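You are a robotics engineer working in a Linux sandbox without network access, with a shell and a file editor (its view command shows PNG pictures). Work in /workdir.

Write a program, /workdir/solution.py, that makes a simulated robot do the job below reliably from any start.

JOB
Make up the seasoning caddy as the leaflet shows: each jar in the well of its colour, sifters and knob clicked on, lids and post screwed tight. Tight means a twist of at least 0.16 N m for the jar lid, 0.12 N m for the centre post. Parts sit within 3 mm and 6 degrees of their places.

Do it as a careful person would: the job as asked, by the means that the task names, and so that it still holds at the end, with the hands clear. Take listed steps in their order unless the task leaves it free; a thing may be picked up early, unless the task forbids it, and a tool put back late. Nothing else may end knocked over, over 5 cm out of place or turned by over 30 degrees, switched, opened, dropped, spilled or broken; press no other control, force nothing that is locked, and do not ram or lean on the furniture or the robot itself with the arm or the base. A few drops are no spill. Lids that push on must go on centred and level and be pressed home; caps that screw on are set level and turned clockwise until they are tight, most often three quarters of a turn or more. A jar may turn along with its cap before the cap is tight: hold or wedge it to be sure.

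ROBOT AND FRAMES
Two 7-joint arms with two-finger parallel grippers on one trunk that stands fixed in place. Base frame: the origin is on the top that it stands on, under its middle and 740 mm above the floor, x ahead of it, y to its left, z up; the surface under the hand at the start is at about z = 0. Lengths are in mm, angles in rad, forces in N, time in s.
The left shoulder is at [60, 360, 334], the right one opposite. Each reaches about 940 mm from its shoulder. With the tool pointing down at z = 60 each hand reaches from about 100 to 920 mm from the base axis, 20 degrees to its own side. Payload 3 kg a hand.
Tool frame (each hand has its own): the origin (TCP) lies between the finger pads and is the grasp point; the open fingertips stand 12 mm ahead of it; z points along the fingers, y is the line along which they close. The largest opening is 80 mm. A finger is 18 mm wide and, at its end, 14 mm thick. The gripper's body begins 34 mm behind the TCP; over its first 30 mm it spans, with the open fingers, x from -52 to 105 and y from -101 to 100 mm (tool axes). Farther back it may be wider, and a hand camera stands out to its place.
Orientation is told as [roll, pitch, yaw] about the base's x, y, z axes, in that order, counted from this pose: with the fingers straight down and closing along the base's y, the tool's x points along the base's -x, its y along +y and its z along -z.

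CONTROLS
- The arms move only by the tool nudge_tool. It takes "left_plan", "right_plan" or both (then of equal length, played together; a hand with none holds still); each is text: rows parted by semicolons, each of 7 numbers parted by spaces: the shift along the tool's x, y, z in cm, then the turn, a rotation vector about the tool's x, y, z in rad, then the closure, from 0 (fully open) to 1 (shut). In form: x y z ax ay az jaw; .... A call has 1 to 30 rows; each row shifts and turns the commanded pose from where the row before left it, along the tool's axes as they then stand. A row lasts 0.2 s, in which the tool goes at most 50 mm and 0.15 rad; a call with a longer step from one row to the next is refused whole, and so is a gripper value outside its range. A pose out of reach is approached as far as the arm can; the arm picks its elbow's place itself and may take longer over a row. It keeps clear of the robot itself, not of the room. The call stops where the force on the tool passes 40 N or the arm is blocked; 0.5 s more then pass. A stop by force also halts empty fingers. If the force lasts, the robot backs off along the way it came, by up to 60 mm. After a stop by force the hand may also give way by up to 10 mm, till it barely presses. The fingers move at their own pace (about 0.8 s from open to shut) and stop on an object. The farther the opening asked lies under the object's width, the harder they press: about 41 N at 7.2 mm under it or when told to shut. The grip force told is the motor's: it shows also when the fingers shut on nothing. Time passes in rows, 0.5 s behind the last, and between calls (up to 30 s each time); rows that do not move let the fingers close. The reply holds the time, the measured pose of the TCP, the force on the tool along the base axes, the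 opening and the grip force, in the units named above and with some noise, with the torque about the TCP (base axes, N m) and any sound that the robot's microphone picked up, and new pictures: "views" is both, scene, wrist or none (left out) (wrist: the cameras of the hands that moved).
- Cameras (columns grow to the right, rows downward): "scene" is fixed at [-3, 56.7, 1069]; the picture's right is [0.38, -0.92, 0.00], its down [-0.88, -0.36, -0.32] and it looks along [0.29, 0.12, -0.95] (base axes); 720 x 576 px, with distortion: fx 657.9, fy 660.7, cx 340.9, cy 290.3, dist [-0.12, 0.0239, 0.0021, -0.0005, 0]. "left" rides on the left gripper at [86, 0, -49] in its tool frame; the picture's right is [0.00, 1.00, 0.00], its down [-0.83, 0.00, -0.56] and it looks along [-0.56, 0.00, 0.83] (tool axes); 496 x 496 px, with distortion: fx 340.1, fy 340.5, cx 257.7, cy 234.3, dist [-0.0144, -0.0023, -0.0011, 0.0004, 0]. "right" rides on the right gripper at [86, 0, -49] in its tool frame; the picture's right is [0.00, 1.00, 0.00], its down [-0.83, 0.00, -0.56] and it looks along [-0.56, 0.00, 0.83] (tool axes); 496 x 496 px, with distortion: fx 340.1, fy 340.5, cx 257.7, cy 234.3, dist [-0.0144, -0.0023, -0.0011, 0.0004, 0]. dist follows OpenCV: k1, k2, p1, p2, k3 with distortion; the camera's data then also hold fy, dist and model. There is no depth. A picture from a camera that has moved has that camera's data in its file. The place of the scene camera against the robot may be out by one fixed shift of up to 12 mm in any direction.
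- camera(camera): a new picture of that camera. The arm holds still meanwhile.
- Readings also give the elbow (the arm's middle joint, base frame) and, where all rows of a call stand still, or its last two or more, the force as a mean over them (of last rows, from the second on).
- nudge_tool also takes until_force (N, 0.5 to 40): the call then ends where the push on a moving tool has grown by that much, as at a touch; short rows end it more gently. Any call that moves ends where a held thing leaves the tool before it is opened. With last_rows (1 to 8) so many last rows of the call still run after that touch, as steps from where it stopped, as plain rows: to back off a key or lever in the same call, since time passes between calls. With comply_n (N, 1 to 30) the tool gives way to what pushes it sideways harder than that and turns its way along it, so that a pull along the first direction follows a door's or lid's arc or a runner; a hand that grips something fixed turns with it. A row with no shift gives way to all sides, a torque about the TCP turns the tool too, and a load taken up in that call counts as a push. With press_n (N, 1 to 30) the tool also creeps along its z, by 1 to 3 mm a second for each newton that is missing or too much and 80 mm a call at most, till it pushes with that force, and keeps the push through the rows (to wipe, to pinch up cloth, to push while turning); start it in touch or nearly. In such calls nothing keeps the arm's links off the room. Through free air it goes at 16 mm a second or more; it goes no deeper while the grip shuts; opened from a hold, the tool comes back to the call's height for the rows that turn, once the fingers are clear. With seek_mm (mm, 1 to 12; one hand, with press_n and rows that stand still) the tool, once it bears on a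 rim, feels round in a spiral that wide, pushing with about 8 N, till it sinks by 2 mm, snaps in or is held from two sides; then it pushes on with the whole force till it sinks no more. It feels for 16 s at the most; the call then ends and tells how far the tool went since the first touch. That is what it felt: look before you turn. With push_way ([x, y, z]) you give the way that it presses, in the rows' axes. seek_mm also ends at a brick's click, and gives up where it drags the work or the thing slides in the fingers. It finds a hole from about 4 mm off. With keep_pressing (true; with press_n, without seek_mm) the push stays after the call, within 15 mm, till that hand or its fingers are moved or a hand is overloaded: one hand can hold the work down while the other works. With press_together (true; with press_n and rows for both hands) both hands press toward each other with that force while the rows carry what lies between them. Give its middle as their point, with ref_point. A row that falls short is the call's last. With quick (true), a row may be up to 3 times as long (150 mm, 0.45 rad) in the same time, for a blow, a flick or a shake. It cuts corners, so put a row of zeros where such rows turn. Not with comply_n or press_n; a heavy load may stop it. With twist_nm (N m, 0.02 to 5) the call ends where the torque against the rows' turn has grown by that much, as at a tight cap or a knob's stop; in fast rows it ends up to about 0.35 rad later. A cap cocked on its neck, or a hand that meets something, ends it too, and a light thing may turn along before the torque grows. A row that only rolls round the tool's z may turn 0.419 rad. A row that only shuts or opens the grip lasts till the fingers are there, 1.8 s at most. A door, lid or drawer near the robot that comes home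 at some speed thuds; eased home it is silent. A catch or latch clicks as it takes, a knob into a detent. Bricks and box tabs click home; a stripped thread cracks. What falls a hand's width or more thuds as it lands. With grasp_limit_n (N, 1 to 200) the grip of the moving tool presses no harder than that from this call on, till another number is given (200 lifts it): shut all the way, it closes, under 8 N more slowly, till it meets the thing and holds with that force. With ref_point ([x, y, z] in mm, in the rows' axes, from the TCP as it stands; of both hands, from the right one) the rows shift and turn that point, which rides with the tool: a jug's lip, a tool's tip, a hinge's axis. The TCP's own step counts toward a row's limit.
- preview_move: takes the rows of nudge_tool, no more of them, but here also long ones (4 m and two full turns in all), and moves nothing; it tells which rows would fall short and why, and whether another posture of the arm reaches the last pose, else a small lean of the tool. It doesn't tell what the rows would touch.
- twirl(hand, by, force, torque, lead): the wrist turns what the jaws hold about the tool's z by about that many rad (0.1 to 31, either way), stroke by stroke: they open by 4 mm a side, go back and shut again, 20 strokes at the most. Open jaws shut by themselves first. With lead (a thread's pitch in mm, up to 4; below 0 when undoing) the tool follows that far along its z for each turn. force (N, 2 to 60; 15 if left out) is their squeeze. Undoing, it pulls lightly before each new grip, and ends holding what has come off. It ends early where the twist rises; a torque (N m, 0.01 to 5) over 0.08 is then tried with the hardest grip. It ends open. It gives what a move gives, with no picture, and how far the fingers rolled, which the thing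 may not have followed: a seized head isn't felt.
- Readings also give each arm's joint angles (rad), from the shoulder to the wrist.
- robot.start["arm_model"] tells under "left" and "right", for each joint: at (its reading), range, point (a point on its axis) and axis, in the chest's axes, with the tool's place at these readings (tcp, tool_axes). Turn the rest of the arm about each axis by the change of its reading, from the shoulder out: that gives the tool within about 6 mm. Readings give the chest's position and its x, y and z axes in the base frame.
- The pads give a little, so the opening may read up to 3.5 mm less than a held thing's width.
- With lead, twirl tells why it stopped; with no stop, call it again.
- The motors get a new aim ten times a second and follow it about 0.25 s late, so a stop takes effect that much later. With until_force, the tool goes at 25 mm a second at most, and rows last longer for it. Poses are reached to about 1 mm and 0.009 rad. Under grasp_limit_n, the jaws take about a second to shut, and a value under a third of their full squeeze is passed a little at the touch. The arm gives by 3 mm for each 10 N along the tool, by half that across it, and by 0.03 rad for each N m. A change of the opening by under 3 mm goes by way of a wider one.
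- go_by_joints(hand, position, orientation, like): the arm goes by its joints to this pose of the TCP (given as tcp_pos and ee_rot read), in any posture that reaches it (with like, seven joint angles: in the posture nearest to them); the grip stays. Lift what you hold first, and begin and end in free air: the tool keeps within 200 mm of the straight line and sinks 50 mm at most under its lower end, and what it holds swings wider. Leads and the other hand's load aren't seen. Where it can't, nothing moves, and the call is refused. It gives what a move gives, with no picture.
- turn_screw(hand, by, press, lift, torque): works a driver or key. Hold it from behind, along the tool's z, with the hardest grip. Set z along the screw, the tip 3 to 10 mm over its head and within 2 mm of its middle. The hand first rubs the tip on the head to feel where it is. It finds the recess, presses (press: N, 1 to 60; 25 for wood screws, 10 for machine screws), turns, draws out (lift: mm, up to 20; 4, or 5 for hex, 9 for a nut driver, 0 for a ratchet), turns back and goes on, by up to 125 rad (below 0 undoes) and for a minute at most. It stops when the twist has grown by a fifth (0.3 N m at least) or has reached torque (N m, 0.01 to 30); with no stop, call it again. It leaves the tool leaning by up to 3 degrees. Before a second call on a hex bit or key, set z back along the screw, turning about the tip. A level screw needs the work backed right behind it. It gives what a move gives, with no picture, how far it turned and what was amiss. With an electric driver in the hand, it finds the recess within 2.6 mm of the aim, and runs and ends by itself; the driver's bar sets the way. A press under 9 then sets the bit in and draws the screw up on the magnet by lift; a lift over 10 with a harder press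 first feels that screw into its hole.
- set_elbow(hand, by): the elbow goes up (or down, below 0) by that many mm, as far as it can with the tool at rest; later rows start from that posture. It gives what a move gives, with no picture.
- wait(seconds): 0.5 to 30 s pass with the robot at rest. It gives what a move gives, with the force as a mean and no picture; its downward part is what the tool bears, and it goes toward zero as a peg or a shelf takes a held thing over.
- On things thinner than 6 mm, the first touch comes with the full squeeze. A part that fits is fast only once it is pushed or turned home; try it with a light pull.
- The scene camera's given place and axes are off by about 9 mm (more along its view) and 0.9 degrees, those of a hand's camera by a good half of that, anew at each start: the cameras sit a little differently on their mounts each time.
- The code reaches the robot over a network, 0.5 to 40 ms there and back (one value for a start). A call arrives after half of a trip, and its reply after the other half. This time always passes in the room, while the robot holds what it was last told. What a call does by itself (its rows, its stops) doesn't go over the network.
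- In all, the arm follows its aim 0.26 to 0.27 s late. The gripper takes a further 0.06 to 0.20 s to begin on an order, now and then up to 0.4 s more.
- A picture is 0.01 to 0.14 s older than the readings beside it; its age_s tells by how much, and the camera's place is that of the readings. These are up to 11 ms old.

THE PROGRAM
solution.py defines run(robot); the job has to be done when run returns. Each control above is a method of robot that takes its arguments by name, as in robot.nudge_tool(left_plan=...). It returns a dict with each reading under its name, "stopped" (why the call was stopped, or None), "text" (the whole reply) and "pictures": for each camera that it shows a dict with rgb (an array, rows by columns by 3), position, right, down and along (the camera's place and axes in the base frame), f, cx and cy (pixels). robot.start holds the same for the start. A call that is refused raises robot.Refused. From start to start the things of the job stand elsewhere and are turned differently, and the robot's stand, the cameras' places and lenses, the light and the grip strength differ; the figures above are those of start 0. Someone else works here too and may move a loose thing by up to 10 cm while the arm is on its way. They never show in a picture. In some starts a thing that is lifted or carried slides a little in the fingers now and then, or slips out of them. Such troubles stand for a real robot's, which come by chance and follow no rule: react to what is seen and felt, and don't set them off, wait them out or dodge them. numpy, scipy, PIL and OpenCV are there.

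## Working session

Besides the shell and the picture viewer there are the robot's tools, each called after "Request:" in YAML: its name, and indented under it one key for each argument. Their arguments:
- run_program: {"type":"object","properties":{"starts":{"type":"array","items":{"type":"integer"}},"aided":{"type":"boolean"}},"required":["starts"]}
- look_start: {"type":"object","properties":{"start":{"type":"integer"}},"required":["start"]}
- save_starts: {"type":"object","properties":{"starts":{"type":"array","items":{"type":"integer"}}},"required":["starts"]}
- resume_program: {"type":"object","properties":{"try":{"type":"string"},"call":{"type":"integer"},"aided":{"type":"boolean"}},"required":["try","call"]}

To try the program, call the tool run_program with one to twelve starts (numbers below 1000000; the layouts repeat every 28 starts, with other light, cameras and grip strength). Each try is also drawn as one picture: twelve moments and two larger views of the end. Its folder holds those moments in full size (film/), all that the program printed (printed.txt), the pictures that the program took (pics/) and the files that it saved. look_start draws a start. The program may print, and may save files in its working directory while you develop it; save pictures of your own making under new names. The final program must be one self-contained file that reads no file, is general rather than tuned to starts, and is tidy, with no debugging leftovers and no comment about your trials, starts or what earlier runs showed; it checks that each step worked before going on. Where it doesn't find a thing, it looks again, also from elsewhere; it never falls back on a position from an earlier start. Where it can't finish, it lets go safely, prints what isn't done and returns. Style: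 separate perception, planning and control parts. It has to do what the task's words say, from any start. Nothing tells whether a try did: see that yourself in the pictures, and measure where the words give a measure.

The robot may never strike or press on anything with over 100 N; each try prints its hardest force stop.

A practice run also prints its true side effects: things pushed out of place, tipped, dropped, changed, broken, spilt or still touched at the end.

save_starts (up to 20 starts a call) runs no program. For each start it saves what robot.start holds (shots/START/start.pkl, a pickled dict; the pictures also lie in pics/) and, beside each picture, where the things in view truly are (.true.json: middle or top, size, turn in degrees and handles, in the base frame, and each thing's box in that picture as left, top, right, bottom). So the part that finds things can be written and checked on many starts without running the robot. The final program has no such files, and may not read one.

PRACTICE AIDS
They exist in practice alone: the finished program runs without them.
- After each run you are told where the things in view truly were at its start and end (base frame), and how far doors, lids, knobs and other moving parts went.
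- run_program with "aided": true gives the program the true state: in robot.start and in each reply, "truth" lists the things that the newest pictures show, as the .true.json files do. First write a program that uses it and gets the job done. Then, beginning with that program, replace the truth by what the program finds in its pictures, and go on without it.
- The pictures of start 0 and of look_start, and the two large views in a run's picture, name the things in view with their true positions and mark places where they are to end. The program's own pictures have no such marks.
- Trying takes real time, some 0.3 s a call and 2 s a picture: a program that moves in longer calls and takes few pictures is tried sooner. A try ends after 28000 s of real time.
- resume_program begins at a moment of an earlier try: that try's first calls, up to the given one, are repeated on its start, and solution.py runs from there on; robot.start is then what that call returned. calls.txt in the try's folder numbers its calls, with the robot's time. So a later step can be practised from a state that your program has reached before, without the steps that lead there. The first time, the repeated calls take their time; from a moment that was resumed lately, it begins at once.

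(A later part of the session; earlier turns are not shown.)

Request:
run_program:
  starts: [39,44,34,54,52,30,33,35,38,40,42,47]
  aided: true

```text
start 39: the program ran to its end; ended at 1422 s after 686 calls; force stops 0; side effects: none; picture: runs/031_start39/film.png
truly, at the start (base frame, mm): caddy base middle [320.0, -91.0, 20.0], turned -87.0 degrees; paprika jar middle [110.0, 6.0, 48.0], turned -55.0 degrees; turmeric jar middle [201.0, 422.0, 22.0], turned 18.0 degrees; oregano jar middle [356.0, 213.0, 56.0], turned -96.0 degrees; pepper jar middle [400.0, 77.0, 56.0], turned 55.0 degrees; sifter middle [397.0, -360.0, 13.0], turned -110.0 degrees; jar lid middle [310.0, -325.0, 19.0], turned 109.0 degrees; sifter middle [147.0, -121.0, 5.0], turned -67.0 degrees; jar lid middle [208.0, -414.0, 19.0], turned -180.0 degrees; sifter middle [548.0, -334.0, 5.0], turned -52.0 degrees; jar lid middle [404.0, -440.0, 19.0], turned 156.0 degrees; jar lid middle [121.0, -235.0, 11.0], turned -49.0 degrees; sifter middle [423.0, -255.0, 11.0], turned -98.0 degrees; jar lid middle [369.0, -558.0, 15.0], turned 139.0 degrees; centre post middle [60.0, 235.0, 69.0], turned 72.0 degrees; carrying knob middle [360.0, 318.0, 23.0], turned 164.0 degrees
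truly, at the end (base frame, mm): caddy base middle [319.0, -91.0, 20.0], turned -87.0 degrees; paprika jar middle [247.0, -94.0, 58.0], turned -1.0 degrees; turmeric jar middle [300.0, -160.0, 58.0], turned -19.0 degrees; oregano jar middle [380.0, -130.0, 58.0], turned -126.0 degrees; garlic jar middle [376.0, -46.0, 58.0], turned -144.0 degrees; pepper jar middle [294.0, -23.0, 58.0], turned 18.0 degrees; jar lid middle [380.0, -130.0, 100.0], turned 70.0 degrees; jar lid middle [247.0, -94.0, 100.0], turned -131.0 degrees; jar lid middle [376.0, -46.0, 100.0], turned 120.0 degrees; jar lid middle [300.0, -160.0, 100.0], turned -135.0 degrees; jar lid middle [294.0, -23.0, 100.0], turned 111.0 degrees; centre post middle [319.0, -91.0, 97.0], turned 116.0 degrees; carrying knob middle [319.0, -91.0, 168.0], turned 141.0 degrees
lacking {}
Setback: there is no way for the right arm
Setback: there is no way for the right arm
Setback: the red jar is not where it was
Setback: the yellow jar is not where it was
Setback: the sifter is not where it was
Setback: the sifter is not where it was
Setback: the sifter lies otherwise than it seemed from afar
Setback: the sifter is not where it was
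The caddy is made up.
t 1421.7 calls 686 cpu 349

start 44: the program ran to its end; ended at 1353 s after 604 calls; force stops 0; side effects: none; picture: runs/031_start44/film.png
truly, at the start (base frame, mm): caddy base middle [318.0, 312.0, 20.0], turned -91.0 degrees; paprika jar middle [417.0, 756.0, 56.0], turned -89.0 degrees; turmeric jar middle [549.0, 589.0, 48.0], turned -17.0 degrees; oregano jar middle [152.0, 698.0, 48.0], turned -91.0 degrees; garlic jar middle [238.0, 694.0, 56.0], turned -167.0 degrees; pepper jar middle [316.0, 721.0, 56.0], turned -56.0 degrees; sifter middle [278.0, 51.0, 13.0], turned -167.0 degrees; jar lid middle [203.0, -120.0, 19.0], turned 17.0 degrees; sifter middle [140.0, 186.0, 5.0], turned 171.0 degrees; jar lid middle [311.0, -203.0, 11.0], turned -64.0 degrees; sifter middle [510.0, 55.0, 5.0], turned 174.0 degrees; jar lid middle [328.0, -55.0, 19.0], turned 104.0 degrees; sifter middle [402.0, 88.0, 13.0], turned -173.0 degrees; jar lid middle [99.0, 10.0, 11.0], turned 122.0 degrees; sifter middle [174.0, 67.0, 5.0], turned -1.0 degrees; jar lid middle [415.0, -60.0, 19.0], turned 152.0 degrees
truly, at the end (base frame, mm): caddy base middle [354.0, 311.0, 20.0], turned -38.0 degrees; paprika jar middle [309.0, 255.0, 58.0], turned -132.0 degrees; turmeric jar middle [394.0, 252.0, 58.0], turned -57.0 degrees; oregano jar middle [423.0, 330.0, 58.0], turned -168.0 degrees; garlic jar middle [357.0, 383.0, 58.0], turned -96.0 degrees; pepper jar middle [286.0, 336.0, 58.0], turned -114.0 degrees; jar lid middle [394.0, 252.0, 100.0], turned -49.0 degrees; jar lid middle [286.0, 336.0, 100.0], turned 77.0 degrees; jar lid middle [357.0, 383.0, 100.0], turned -98.0 degrees; jar lid middle [309.0, 255.0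, 100.0], turned 82.0 degrees; jar lid middle [423.0, 330.0, 100.0], turned 169.0 degrees; centre post middle [354.0, 311.0, 97.0], turned -52.0 degrees; carrying knob middle [354.0, 311.0, 168.0], turned 109.0 degrees
lacking {}
Setback: the left arm fell short of its aim
Setback: the left arm fell short of its aim
Setback: the lid is not where it was
Setback: the knob is not where it was
The caddy is made up.
t 1353.1 calls 604 cpu 340

start 34: the program ran to its end; ended at 1646 s after 773 calls; force stops 0; side effects: caddy lid3 is still touched; picture: runs/031_start34/film.png
truly, at the start (base frame, mm): caddy base middle [310.0, -90.0, 20.0], turned -90.0 degrees; paprika jar middle [407.0, 323.0, 56.0], turned -31.0 degrees; turmeric jar middle [501.0, 163.0, 48.0], turned 26.0 degrees; oregano jar middle [264.0, 449.0, 48.0], turned -64.0 degrees; garlic jar middle [100.0, 1.0, 48.0], turned 54.0 degrees; pepper jar middle [150.0, 74.0, 22.0], turned -103.0 degrees; sifter middle [281.0, -253.0, 13.0], turned 129.0 degrees; jar lid middle [215.0, -383.0, 19.0], turned 43.0 degrees; sifter middle [320.0, 71.0, 13.0], turned -135.0 degrees; jar lid middle [33.0, -487.0, 11.0], turned -91.0 degrees; sifter middle [317.0, -355.0, 13.0], turned -20.0 degrees; sifter middle [301.0, -439.0, 13.0], turned -172.0 degrees; jar lid middle [393.0, -598.0, 11.0], turned 126.0 degrees; sifter middle [423.0, -460.0, 11.0], turned 91.0 degrees; jar lid middle [393.0, -335.0, 19.0], turned -40.0 degrees; centre post middle [258.0, 61.0, 77.0], turned 20.0 degrees
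truly, at the end (base frame, mm): caddy base middle [310.0, -89.0, 20.0], turned -90.0 degrees; paprika jar middle [239.0, -90.0, 58.0], turned -90.0 degrees; turmeric jar middle [288.0, -158.0, 58.0], turned -108.0 degrees; oregano jar middle [369.0, -132.0, 58.0], turned -39.0 degrees; garlic jar middle [369.0, -46.0, 58.0], turned 36.0 degrees; sifter middle [369.0, -132.0, 103.0], turned 131.0 degrees; jar lid middle [215.0, -383.0, 19.0], turned 43.0 degrees; jar lid middle [33.0, -487.0, 11.0], turned -91.0 degrees; sifter middle [288.0, -158.0, 103.0], turned 168.0 degrees; jar lid middle [146.0, -255.0, 11.0], turned 106.0 degrees; sifter middle [369.0, -46.0, 103.0], turned -151.0 degrees; jar lid middle [118.0, -693.0, 452.0], turned -1.0 degrees; jar lid middle [369.0, -132.0, 100.0], turned 173.0 degrees; centre post middle [258.0, 61.0, 77.0], turned 20.0 degrees; carrying knob middle [218.0, 197.0, 23.0], turned -44.0 degrees
lacking {}
Setback: the purple jar is not where it was
Setback: the purple jar slipped out of the fingers
Setback: the blue jar is not where it was
Setback: the sifter lies otherwise than it seemed from afar
Setback: the right arm did not arrive: stopped (right hand): the held thing left the tool; the commanded pose is now the measured one
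Setback: the lid does not go on
Setback: the lid does not go on
Setback: the lid is not where it was
Setback: the lid does not go on
Setback: the lid does not go on
Setback: the lid is not where it was
Setback: the lid does not go on
Setback: the lid is not where it was
Setback: the lid does not go on
Setback: the lid is not where it was
Setback: the lid does not go on
Setback: the lid is not where it was
Setback: the lid does not go on
Setback: the lid does not go on
Setback: the right arm did not arrive: None
Stopped: the lid step was given up
While withdrawing: the lid met something above the table
Not fitted: 1 x post, 1 x knob, 4 x lid
t 1646.3 calls 773 cpu 314

start 54: the program ran to its end; ended at 1249 s after 591 calls; force stops 0; side effects: none; picture: runs/031_start54/film.png
truly, at the start (base frame, mm): caddy base middle [310.0, 110.0, 20.0], turned -90.0 degrees; paprika jar middle [466.0, 587.0, 22.0], turned 120.0 degrees; turmeric jar middle [258.0, 515.0, 56.0], turned -118.0 degrees; garlic jar middle [368.0, 338.0, 56.0], turned 174.0 degrees; pepper jar middle [391.0, 629.0, 48.0], turned -119.0 degrees; sifter middle [93.0, 84.0, 5.0], turned -140.0 degrees; jar lid middle [236.0, -215.0, 19.0], turned 166.0 degrees; sifter middle [352.0, -246.0, 13.0], turned -58.0 degrees; jar lid middle [293.0, -396.0, 11.0], turned 60.0 degrees; sifter middle [401.0, -179.0, 13.0], turned -96.0 degrees; jar lid middle [116.0, -203.0, 11.0], turned 23.0 degrees; sifter middle [321.0, -145.0, 13.0], turned 79.0 degrees; jar lid middle [207.0, -136.0, 19.0], turned 60.0 degrees; sifter middle [108.0, -10.0, 5.0], turned 34.0 degrees; jar lid middle [385.0, -351.0, 17.0], turned -68.0 degrees; centre post middle [306.0, 305.0, 77.0], turned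 122.0 degrees
truly, at the end (base frame, mm): caddy base middle [310.0, 109.0, 20.0], turned -90.0 degrees; paprika jar middle [238.0, 110.0, 58.0], turned 176.0 degrees; turmeric jar middle [287.0, 41.0, 58.0], turned 158.0 degrees; oregano jar middle [367.0, 67.0, 58.0], turned -40.0 degrees; garlic jar middle [368.0, 151.0, 58.0], turned -148.0 degrees; pepper jar middle [288.0, 178.0, 58.0], turned 15.0 degrees; jar lid middle [367.0, 67.0, 100.0], turned 64.0 degrees; jar lid middle [238.0, 110.0, 100.0], turned 46.0 degrees; jar lid middle [288.0, 178.0, 100.0], turned 152.0 degrees; jar lid middle [287.0, 41.0, 100.0], turned -24.0 degrees; jar lid middle [368.0, 151.0, 100.0], turned -50.0 degrees; centre post middle [310.0, 109.0, 97.0], turned 66.0 degrees; carrying knob middle [310.0, 109.0, 168.0], turned -152.0 degrees
lacking {}
Setback: the yellow jar is not where it was
The caddy is made up.
t 1248.9 calls 591 cpu 254

start 52: the program ran to its end; ended at 697 s after 282 calls; force stops 0; side effects: none; picture: runs/031_start52/film.png
truly, at the start (base frame, mm): caddy base middle [310.0, 210.0, 20.0], turned -90.0 degrees; turmeric jar middle [177.0, 555.0, 52.0], turned -48.0 degrees; oregano jar middle [393.0, 653.0, 56.0], turned -159.0 degrees; garlic jar middle [413.0, 434.0, 56.0], turned 4.0 degrees; pepper jar middle [333.0, 437.0, 56.0], turned 10.0 degrees; sifter middle [241.0, -119.0, 13.0], turned 20.0 degrees; jar lid middle [385.0, -189.0, 19.0], turned 92.0 degrees; sifter middle [154.0, 65.0, 5.0], turned -106.0 degrees; jar lid middle [194.0, -287.0, 11.0], turned 16.0 degrees; sifter middle [114.0, 142.0, 5.0], turned 8.0 degrees; jar lid middle [353.0, -115.0, 19.0], turned -25.0 degrees; sifter middle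 [427.0, -51.0, 10.0], turned -2.0 degrees; jar lid middle [132.0, -26.0, 11.0], turned -63.0 degrees; sifter middle [281.0, 10.0, 13.0], turned -46.0 degrees; jar lid middle [277.0, -298.0, 11.0], turned -81.0 degrees; centre post middle [492.0, 558.0, 69.0], turned -86.0 degrees
truly, at the end (base frame, mm): caddy base middle [308.0, 211.0, 20.0], turned -90.0 degrees; paprika jar middle [94.0, 481.0, 22.0], turned 165.0 degrees; turmeric jar middle [287.0, 143.0, 58.0], turned -107.0 degrees; oregano jar middle [366.0, 168.0, 58.0], turned 144.0 degrees; garlic jar middle [366.0, 253.0, 58.0], turned -54.0 degrees; pepper jar middle [285.0, 279.0, 58.0], turned 19.0 degrees; sifter middle [241.0, -119.0, 13.0], turned 20.0 degrees; jar lid middle [385.0, -189.0, 19.0], turned 92.0 degrees; sifter middle [154.0, 65.0, 5.0], turned -106.0 degrees; jar lid middle [194.0, -287.0, 11.0], turned 16.0 degrees; sifter middle [114.0, 142.0, 5.0], turned 8.0 degrees; jar lid middle [353.0, -115.0, 19.0], turned -25.0 degrees; sifter middle [427.0, -51.0, 10.0], turned -2.0 degrees; jar lid middle [132.0, -26.0, 11.0], turned -63.0 degrees; sifter middle [281.0, 10.0, 13.0], turned -46.0 degrees; jar lid middle [277.0, -298.0, 11.0], turned -81.0 degrees
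lacking {}
Setback: the left arm fell short of its aim
Setback: the left arm fell short of its aim
Setback: the left arm fell short of its aim
Setback: the left arm fell short of its aim
Setback: the left arm fell short of its aim
Setback: the left arm fell short of its aim
Setback: the left arm fell short of its aim
Setback: the left arm fell short of its aim
Setback: the left arm fell short of its aim
Setback: the left arm fell short of its aim
Setback: the left arm fell short of its aim
Setback: the left arm fell short of its aim
Setback: the left arm fell short of its aim
Setback: the left arm fell short of its aim
Setback: the left arm fell short of its aim
Setback: the left arm fell short of its aim
Stopped: the jar step was given up
Not fitted: 1 x red jar, 1 x post, 1 x knob, 5 x lid, 5 x sifter
t 697.3 calls 282 cpu 197

start 30: the program ran to its end; ended at 1363 s after 669 calls; force stops 0; side effects: none; picture: runs/031_start30/film.png
truly, at the start (base frame, mm): caddy base middle [310.0, 210.0, 20.0], turned -90.0 degrees; paprika jar middle [115.0, 226.0, 48.0], turned -168.0 degrees; turmeric jar middle [389.0, 623.0, 56.0], turned -30.0 degrees; pepper jar middle [423.0, 509.0, 56.0], turned -2.0 degrees; sifter middle [153.0, 22.0, 5.0], turned -16.0 degrees; jar lid middle [283.0, -304.0, 11.0], turned 28.0 degrees; sifter middle [236.0, 2.0, 13.0], turned -149.0 degrees; jar lid middle [222.0, -75.0, 19.0], turned -177.0 degrees; sifter middle [111.0, -81.0, 5.0], turned -168.0 degrees; jar lid middle [296.0, -171.0, 19.0], turned -87.0 degrees; sifter middle [413.0, -185.0, 13.0], turned -130.0 degrees; jar lid middle [134.0, -259.0, 11.0], turned -175.0 degrees; sifter middle [41.0, -130.0, 5.0], turned 78.0 degrees; jar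 lid middle [381.0, 11.0, 19.0], turned 24.0 degrees; centre post middle [320.0, 647.0, 77.0], turned -164.0 degrees; carrying knob middle [342.0, 468.0, 23.0], turned -104.0 degrees
truly, at the end (base frame, mm): caddy base middle [308.0, 211.0, 20.0], turned -90.0 degrees; paprika jar middle [236.0, 212.0, 58.0], turned -4.0 degrees; turmeric jar middle [286.0, 143.0, 58.0], turned -22.0 degrees; oregano jar middle [366.0, 168.0, 58.0], turned -40.0 degrees; garlic jar middle [367.0, 253.0, 58.0], turned 32.0 degrees; pepper jar middle [287.0, 280.0, 58.0], turned 14.0 degrees; jar lid middle [236.0, 212.0, 100.0], turned -4.0 degrees; jar lid middle [366.0, 168.0, 100.0], turned 89.0 degrees; jar lid middle [367.0, 253.0, 100.0], turned -111.0 degrees; jar lid middle [287.0, 280.0, 100.0], turned 30.0 degrees; jar lid middle [286.0, 143.0, 100.0], turned -68.0 degrees; centre post middle [308.0, 211.0, 97.0], turned 97.0 degrees; carrying knob middle [308.0, 211.0, 168.0], turned -158.0 degrees
lacking {}
Setback: the yellow jar has shifted in the fingers
Setback: the red jar does not go on
Setback: the sifter is not where it was
Setback: the lid slipped out of the fingers
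Setback: the knob is not where it was
The caddy is made up.
t 1363.0 calls 669 cpu 252

start 33: the program ran to its end; ended at 1338 s after 697 calls; force stops 0; side effects: none; picture: runs/031_start33/film.png
truly, at the start (base frame, mm): caddy base middle [292.0, 308.0, 20.0], turned -88.0 degrees; paprika jar middle [100.0, 591.0, 48.0], turned -137.0 degrees; turmeric jar middle [413.0, 633.0, 56.0], turned 57.0 degrees; oregano jar middle [502.0, 705.0, 22.0], turned -78.0 degrees; garlic jar middle [147.0, 753.0, 48.0], turned 140.0 degrees; pepper jar middle [346.0, 503.0, 56.0], turned -118.0 degrees; sifter middle [80.0, 166.0, 5.0], turned -62.0 degrees; sifter middle [198.0, -119.0, 11.0], turned 24.0 degrees; jar lid middle [387.0, -35.0, 19.0], turned -163.0 degrees; jar lid middle [192.0, -203.0, 11.0], turned 23.0 degrees; sifter middle [220.0, -32.0, 13.0], turned -8.0 degrees; jar lid middle [311.0, 39.0, 19.0], turned 115.0 degrees; sifter middle [395.0, -202.0, 5.0], turned 97.0 degrees; jar lid middle [403.0, 128.0, 19.0], turned 135.0 degrees; centre post middle [292.0, 724.0, 77.0], turned 66.0 degrees; seasoning caddy leaflet middle [599.0, 228.0, 133.0], turned -98.0 degrees
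truly, at the end (base frame, mm): caddy base middle [334.0, 294.0, 20.0], turned 152.0 degrees; paprika jar middle [368.0, 357.0, 58.0], turned -31.0 degrees; turmeric jar middle [284.0, 346.0, 58.0], turned -139.0 degrees; oregano jar middle [269.0, 263.0, 58.0], turned 23.0 degrees; garlic jar middle [344.0, 223.0, 58.0], turned 5.0 degrees; pepper jar middle [405.0, 281.0, 58.0], turned 167.0 degrees; jar lid middle [368.0, 357.0, 100.0], turned 175.0 degrees; jar lid middle [269.0, 263.0, 100.0], turned 32.0 degrees; jar lid middle [405.0, 281.0, 100.0], turned 44.0 degrees; jar lid middle [284.0, 346.0, 100.0], turned 2.0 degrees; jar lid middle [344.0, 223.0, 100.0], turned 33.0 degrees; centre post middle [334.0, 294.0, 97.0], turned -44.0 degrees; carrying knob middle [334.0, 294.0, 168.0], turned -28.0 degrees
lacking {}
Setback: the sifter is not where it was
Setback: the right hand cannot turn the lid on from there
The caddy is made up.
t 1338.3 calls 697 cpu 221

start 35: the program ran to its end; ended at 1368 s after 682 calls; force stops 0; side effects: none; picture: runs/031_start35/film.png
truly, at the start (base frame, mm): caddy base middle [294.0, 503.0, 20.0], turned -91.0 degrees; paprika jar middle [76.0, 796.0, 48.0], turned -139.0 degrees; turmeric jar middle [172.0, 1001.0, 48.0], turned -97.0 degrees; oregano jar middle [123.0, 570.0, 48.0], turned 10.0 degrees; garlic jar middle [89.0, 674.0, 48.0], turned -138.0 degrees; pepper jar middle [397.0, 834.0, 56.0], turned 111.0 degrees; sifter middle [230.0, 104.0, 13.0], turned -167.0 degrees; jar lid middle [233.0, 232.0, 19.0], turned -33.0 degrees; sifter middle [514.0, 260.0, 5.0], turned 158.0 degrees; jar lid middle [421.0, 168.0, 18.0], turned -132.0 degrees; jar lid middle [380.0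, 69.0, 19.0], turned -21.0 degrees; sifter middle [21.0, 137.0, 5.0], turned -171.0 degrees; jar lid middle [324.0, 331.0, 19.0], turned -65.0 degrees; sifter middle [139.0, 189.0, 5.0], turned 131.0 degrees; jar lid middle [291.0, 6.0, 11.0], turned 67.0 degrees; centre post middle [288.0, 751.0, 77.0], turned -156.0 degrees
truly, at the end (base frame, mm): caddy base middle [356.0, 504.0, 20.0], turned 77.0 degrees; paprika jar middle [426.0, 488.0, 58.0], turned 74.0 degrees; turmeric jar middle [392.0, 566.0, 58.0], turned 56.0 degrees; oregano jar middle [308.0, 558.0, 58.0], turned 38.0 degrees; garlic jar middle [290.0, 475.0, 58.0], turned 20.0 degrees; pepper jar middle [363.0, 432.0, 58.0], turned -87.0 degrees; jar lid middle [426.0, 488.0, 100.0], turned -34.0 degrees; jar lid middle [363.0, 432.0, 100.0], turned -145.0 degrees; jar lid middle [392.0, 566.0, 100.0], turned 9.0 degrees; jar lid middle [290.0, 475.0, 100.0], turned 73.0 degrees; jar lid middle [308.0, 558.0, 100.0], turned 103.0 degrees; centre post middle [356.0, 504.0, 97.0], turned -133.0 degrees; carrying knob middle [356.0, 504.0, 168.0], turned -25.0 degrees
lacking {}
Setback: there is no way for the left arm
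Setback: the lid lies otherwise than it seemed from afar
The caddy is made up.
t 1367.8 calls 682 cpu 273

start 38: the program ran to its end; ended at 1415 s after 681 calls; force stops 0; side effects: none; picture: runs/031_start38/film.png
truly, at the start (base frame, mm): caddy base middle [275.0, 411.0, 20.0], turned -92.0 degrees; paprika jar middle [462.0, 558.0, 22.0], turned 34.0 degrees; turmeric jar middle [356.0, 823.0, 56.0], turned 73.0 degrees; oregano jar middle [117.0, 715.0, 22.0], turned 83.0 degrees; garlic jar middle [446.0, 890.0, 48.0], turned -79.0 degrees; sifter middle [279.0, 80.0, 13.0], turned 85.0 degrees; jar lid middle [292.0, 241.0, 19.0], turned 65.0 degrees; sifter middle [74.0, 227.0, 5.0], turned -4.0 degrees; jar lid middle [343.0, -104.0, 11.0], turned -37.0 degrees; sifter middle [564.0, 120.0, 5.0], turned -147.0 degrees; jar lid middle [97.0, 143.0, 11.0], turned 25.0 degrees; sifter middle [366.0, 81.0, 13.0], turned 166.0 degrees; jar lid middle [165.0, 37.0, 11.0], turned 16.0 degrees; sifter middle [229.0, 9.0, 13.0], turned -90.0 degrees; jar lid middle [367.0, -15.0, 19.0], turned -72.0 degrees; centre post middle [386.0, 677.0, 77.0], turned -166.0 degrees
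truly, at the end (base frame, mm): caddy base middle [381.0, 404.0, 20.0], turned 119.0 degrees; paprika jar middle [444.0, 439.0, 58.0], turned 116.0 degrees; turmeric jar middle [368.0, 475.0, 58.0], turned 98.0 degrees; oregano jar middle [310.0, 413.0, 58.0], turned -10.0 degrees; garlic jar middle [351.0, 339.0, 58.0], turned 152.0 degrees; pepper jar middle [434.0, 355.0, 58.0], turned -136.0 degrees; jar lid middle [351.0, 339.0, 100.0], turned -179.0 degrees; jar lid middle [444.0, 439.0, 100.0], turned 48.0 degrees; jar lid middle [310.0, 413.0, 100.0], turned 40.0 degrees; jar lid middle [434.0, 355.0, 100.0], turned -7.0 degrees; jar lid middle [368.0, 475.0, 100.0], turned -59.0 degrees; centre post middle [381.0, 404.0, 97.0], turned 146.0 degrees; carrying knob middle [381.0, 404.0, 168.0], turned -135.0 degrees
lacking {}
Setback: the lid is not where it was
Setback: the post is not where it was
The caddy is made up.
t 1415.3 calls 681 cpu 273

start 40: the program ran to its end; ended at 1283 s after 615 calls; force stops 0; side effects: none; picture: runs/031_start40/film.png
truly, at the start (base frame, mm): caddy base middle [329.0, 228.0, 20.0], turned -93.0 degrees; paprika jar middle [410.0, 643.0, 56.0], turned 91.0 degrees; garlic jar middle [398.0, 472.0, 56.0], turned 68.0 degrees; pepper jar middle [257.0, 410.0, 56.0], turned -179.0 degrees; sifter middle [368.0, 20.0, 13.0], turned 155.0 degrees; jar lid middle [136.0, 71.0, 11.0], turned 126.0 degrees; sifter middle [344.0, -65.0, 13.0], turned -55.0 degrees; jar lid middle [224.0, -74.0, 19.0], turned -91.0 degrees; sifter middle [486.0, -52.0, 5.0], turned 50.0 degrees; jar lid middle [416.0, -290.0, 11.0], turned -171.0 degrees; sifter middle [289.0, -288.0, 5.0], turned 117.0 degrees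; jar lid middle [141.0, -79.0, 11.0], turned 103.0 degrees; sifter middle [198.0, -296.0, 5.0], turned -108.0 degrees; jar lid middle [60.0, -152.0, 11.0], turned 164.0 degrees; centre post middle [391.0, 551.0, 77.0], turned 153.0 degrees; carrying knob middle [214.0, 671.0, 23.0], turned -169.0 degrees
truly, at the end (base frame, mm): caddy base middle [329.0, 228.0, 20.0], turned -93.0 degrees; paprika jar middle [257.0, 232.0, 58.0], turned -7.0 degrees; turmeric jar middle [303.0, 161.0, 58.0], turned -115.0 degrees; oregano jar middle [385.0, 182.0, 58.0], turned 137.0 degrees; garlic jar middle [390.0, 267.0, 58.0], turned 119.0 degrees; pepper jar middle [311.0, 297.0, 58.0], turned -169.0 degrees; jar lid middle [257.0, 232.0, 100.0], turned -22.0 degrees; jar lid middle [385.0, 182.0, 100.0], turned 169.0 degrees; jar lid middle [303.0, 161.0, 100.0], turned 88.0 degrees; jar lid middle [390.0, 267.0, 100.0], turned 75.0 degrees; jar lid middle [311.0, 297.0, 100.0], turned -88.0 degrees; centre post middle [329.0, 228.0, 97.0], turned 67.0 degrees; carrying knob middle [329.0, 228.0, 168.0], turned 119.0 degrees
lacking {}
The caddy is made up.
t 1283.3 calls 615 cpu 258

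start 42: the program ran to its end; ended at 1442 s after 737 calls; force stops 0; side effects: none; picture: runs/031_start42/film.png
truly, at the start (base frame, mm): caddy base middle [316.0, 308.0, 20.0], turned -89.0 degrees; paprika jar middle [146.0, 692.0, 22.0], turned -84.0 degrees; turmeric jar middle [400.0, 797.0, 48.0], turned -87.0 degrees; oregano jar middle [410.0, 581.0, 56.0], turned 117.0 degrees; garlic jar middle [99.0, 632.0, 48.0], turned 110.0 degrees; pepper jar middle [253.0, 521.0, 56.0], turned 55.0 degrees; sifter middle [81.0, 73.0, 5.0], turned 133.0 degrees; jar lid middle [526.0, -62.0, 11.0], turned 126.0 degrees; sifter middle [399.0, 65.0, 13.0], turned 87.0 degrees; jar lid middle [240.0, 48.0, 19.0], turned -118.0 degrees; sifter middle [157.0, 129.0, 5.0], turned 111.0 degrees; jar lid middle [338.0, 13.0, 19.0], turned -4.0 degrees; sifter middle [123.0, 242.0, 5.0], turned 64.0 degrees; jar lid middle [265.0, -202.0, 11.0], turned 113.0 degrees; sifter middle [211.0, -79.0, 13.0], turned 168.0 degrees; jar lid middle [336.0, 77.0, 19.0], turned -1.0 degrees
truly, at the end (base frame, mm): caddy base middle [323.0, 289.0, 20.0], turned 71.0 degrees; paprika jar middle [391.0, 266.0, 58.0], turned 68.0 degrees; turmeric jar middle [366.0, 347.0, 58.0], turned 50.0 degrees; oregano jar middle [282.0, 348.0, 58.0], turned -148.0 degrees; garlic jar middle [254.0, 268.0, 58.0], turned -166.0 degrees; pepper jar middle [322.0, 217.0, 58.0], turned 178.0 degrees; jar lid middle [366.0, 347.0, 100.0], turned 173.0 degrees; jar lid middle [282.0, 348.0, 100.0], turned 18.0 degrees; jar lid middle [322.0, 217.0, 100.0], turned -108.0 degrees; jar lid middle [391.0, 266.0, 100.0], turned 125.0 degrees; jar lid middle [254.0, 268.0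, 100.0], turned 177.0 degrees; centre post middle [323.0, 289.0, 97.0], turned -84.0 degrees; carrying knob middle [323.0, 289.0, 168.0], turned -66.0 degrees
lacking {}
Setback: the blue jar is not where it was
Setback: there is no way for the left arm
Setback: there is no way for the left arm
Setback: there is no way for the left arm
Setback: there is no way for the left arm
Setback: the fingers met something on their way to the lid
Setback: the lid is not where it was
Setback: the lid is not where it was
Setback: the lid is not where it was
Setback: the lid is not where it was
The caddy is made up.
t 1441.5 calls 737 cpu 330

start 47: the program ran to its end; ended at 882 s after 398 calls; force stops 4, the hardest at 45 N; side effects: none; picture: runs/031_start47/film.png
truly, at the start (base frame, mm): caddy base middle [310.0, 10.0, 20.0], turned -90.0 degrees; paprika jar middle [256.0, 213.0, 56.0], turned 61.0 degrees; turmeric jar middle [111.0, 231.0, 48.0], turned -95.0 degrees; oregano jar middle [475.0, 332.0, 22.0], turned -57.0 degrees; garlic jar middle [241.0, 422.0, 56.0], turned -36.0 degrees; jar lid middle [345.0, -225.0, 19.0], turned -88.0 degrees; sifter middle [50.0, -211.0, 5.0], turned 174.0 degrees; jar lid middle [405.0, -368.0, 19.0], turned -118.0 degrees; sifter middle [521.0, -217.0, 5.0], turned -115.0 degrees; jar lid middle [118.0, -207.0, 11.0], turned -63.0 degrees; sifter middle [236.0, -181.0, 13.0], turned 86.0 degrees; jar lid middle [422.0, -222.0, 18.0], turned -176.0 degrees; jar lid middle [277.0, -336.0, 19.0], turned 159.0 degrees; centre post middle [220.0, 297.0, 77.0], turned -150.0 degrees; seasoning caddy leaflet middle [569.0, 94.0, 133.0], turned -90.0 degrees; beige cutting board middle [315.0, 313.0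, 4.0], turned -91.0 degrees
truly, at the end (base frame, mm): caddy base middle [310.0, 10.0, 20.0], turned -90.0 degrees; paprika jar middle [237.0, 11.0, 58.0], turned 0.0 degrees; turmeric jar middle [287.0, -59.0, 58.0], turned 72.0 degrees; oregano jar middle [367.0, -32.0, 58.0], turned 53.0 degrees; garlic jar middle [369.0, 52.0, 58.0], turned -143.0 degrees; pepper jar middle [288.0, 79.0, 58.0], turned 108.0 degrees; sifter middle [371.0, 296.0, 13.0], turned 84.0 degrees; jar lid middle [345.0, -225.0, 19.0], turned -88.0 degrees; sifter middle [50.0, -211.0, 5.0], turned 174.0 degrees; sifter middle [521.0, -217.0, 5.0], turned -115.0 degrees; jar lid middle [118.0, -207.0, 11.0], turned -63.0 degrees; sifter middle [236.0, -181.0, 13.0], turned 86.0 degrees; jar lid middle [422.0, -222.0, 18.0], turned -176.0 degrees; jar lid middle [277.0, -336.0, 19.0], turned 159.0 degrees; centre post middle [220.0, 297.0, 77.0], turned -150.0 degrees; carrying knob middle [127.0, 133.0, 15.0], turned 4.0 degrees
lacking {'sifter': 5, 'lid': 5, 'green jar': 1}
Setback: the red jar is not where it was
Setback: the red jar is not where it was
Setback: the yellow jar is not where it was
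Setback: the sifter is not where it was
Setback: the sifter is not where it was
Setback: the sifter is not where it was
Setback: the sifter is not where it was
Setback: the right arm met something
Setback: the sifter cannot be brought to its place
Stopped: the arms keep meeting things that were not seen
Not fitted: 1 x post, 1 x knob, 5 x lid, 5 x sifter
t 881.6 calls 398 cpu 347
```

```bash
cd /workdir; ls; ls runs | tail -20; wc -l src/*.py; cat dev/cfg.py; cat mk.sh; cat lg.sh
```

```text
__pycache__
dev
dryall.sh
lg.sh
mk.sh
pics
runs
shots
solution.py
src
src_bak_024
start0
024_start6
024_start8
025_start24
025_start4
026_start27
028_start11
029_start27
030_start27
031_start30
031_start33
031_start34
031_start35
031_start38
031_start39
031_start40
031_start42
031_start44
031_start47
031_start52
031_start54
   147 src/s0_head.py
   205 src/s1_shapes.py
   201 src/s2a_view.py
   119 src/s2b_colour.py
   112 src/s2c_table.py
   146 src/s2d_parts.py
   210 src/s2e_scene.py
   352 src/s3_arm.py
    28 src/s4a_look.py
   416 src/s4b_plan.py
   140 src/s5_rig.py
   507 src/s6_skills.py
   113 src/s7_job.py
  2696 total
#!/bin/sh
cd /workdir; cat src/s*.py > solution.py; [ "$1" = dev ] && cat dev/tail.py >> solution.py; python -m py_compile solution.py && wc -l solution.py
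#!/bin/sh
# lg.sh run from to : log lines between two call numbers
awk -v a=$2 -v b=$3 '{ if ($1 ~ /^#/) n=substr($1,2)+0; if (n>=a && n<=b) print }' /workdir/runs/$1/log.txt | sed 's/ head pan, tilt: [^]]*]//; s/ stops so far: [0-9]*, the hardest at [0-9]* N//; s/cpu 0\.[0-9]//; s/, /,/g; s/-0\.0\([],]\)/0\1/g; s/\([[,]\)0\.0\([],]\)/\10\2/g' | cut -c1-${4:-200}
```

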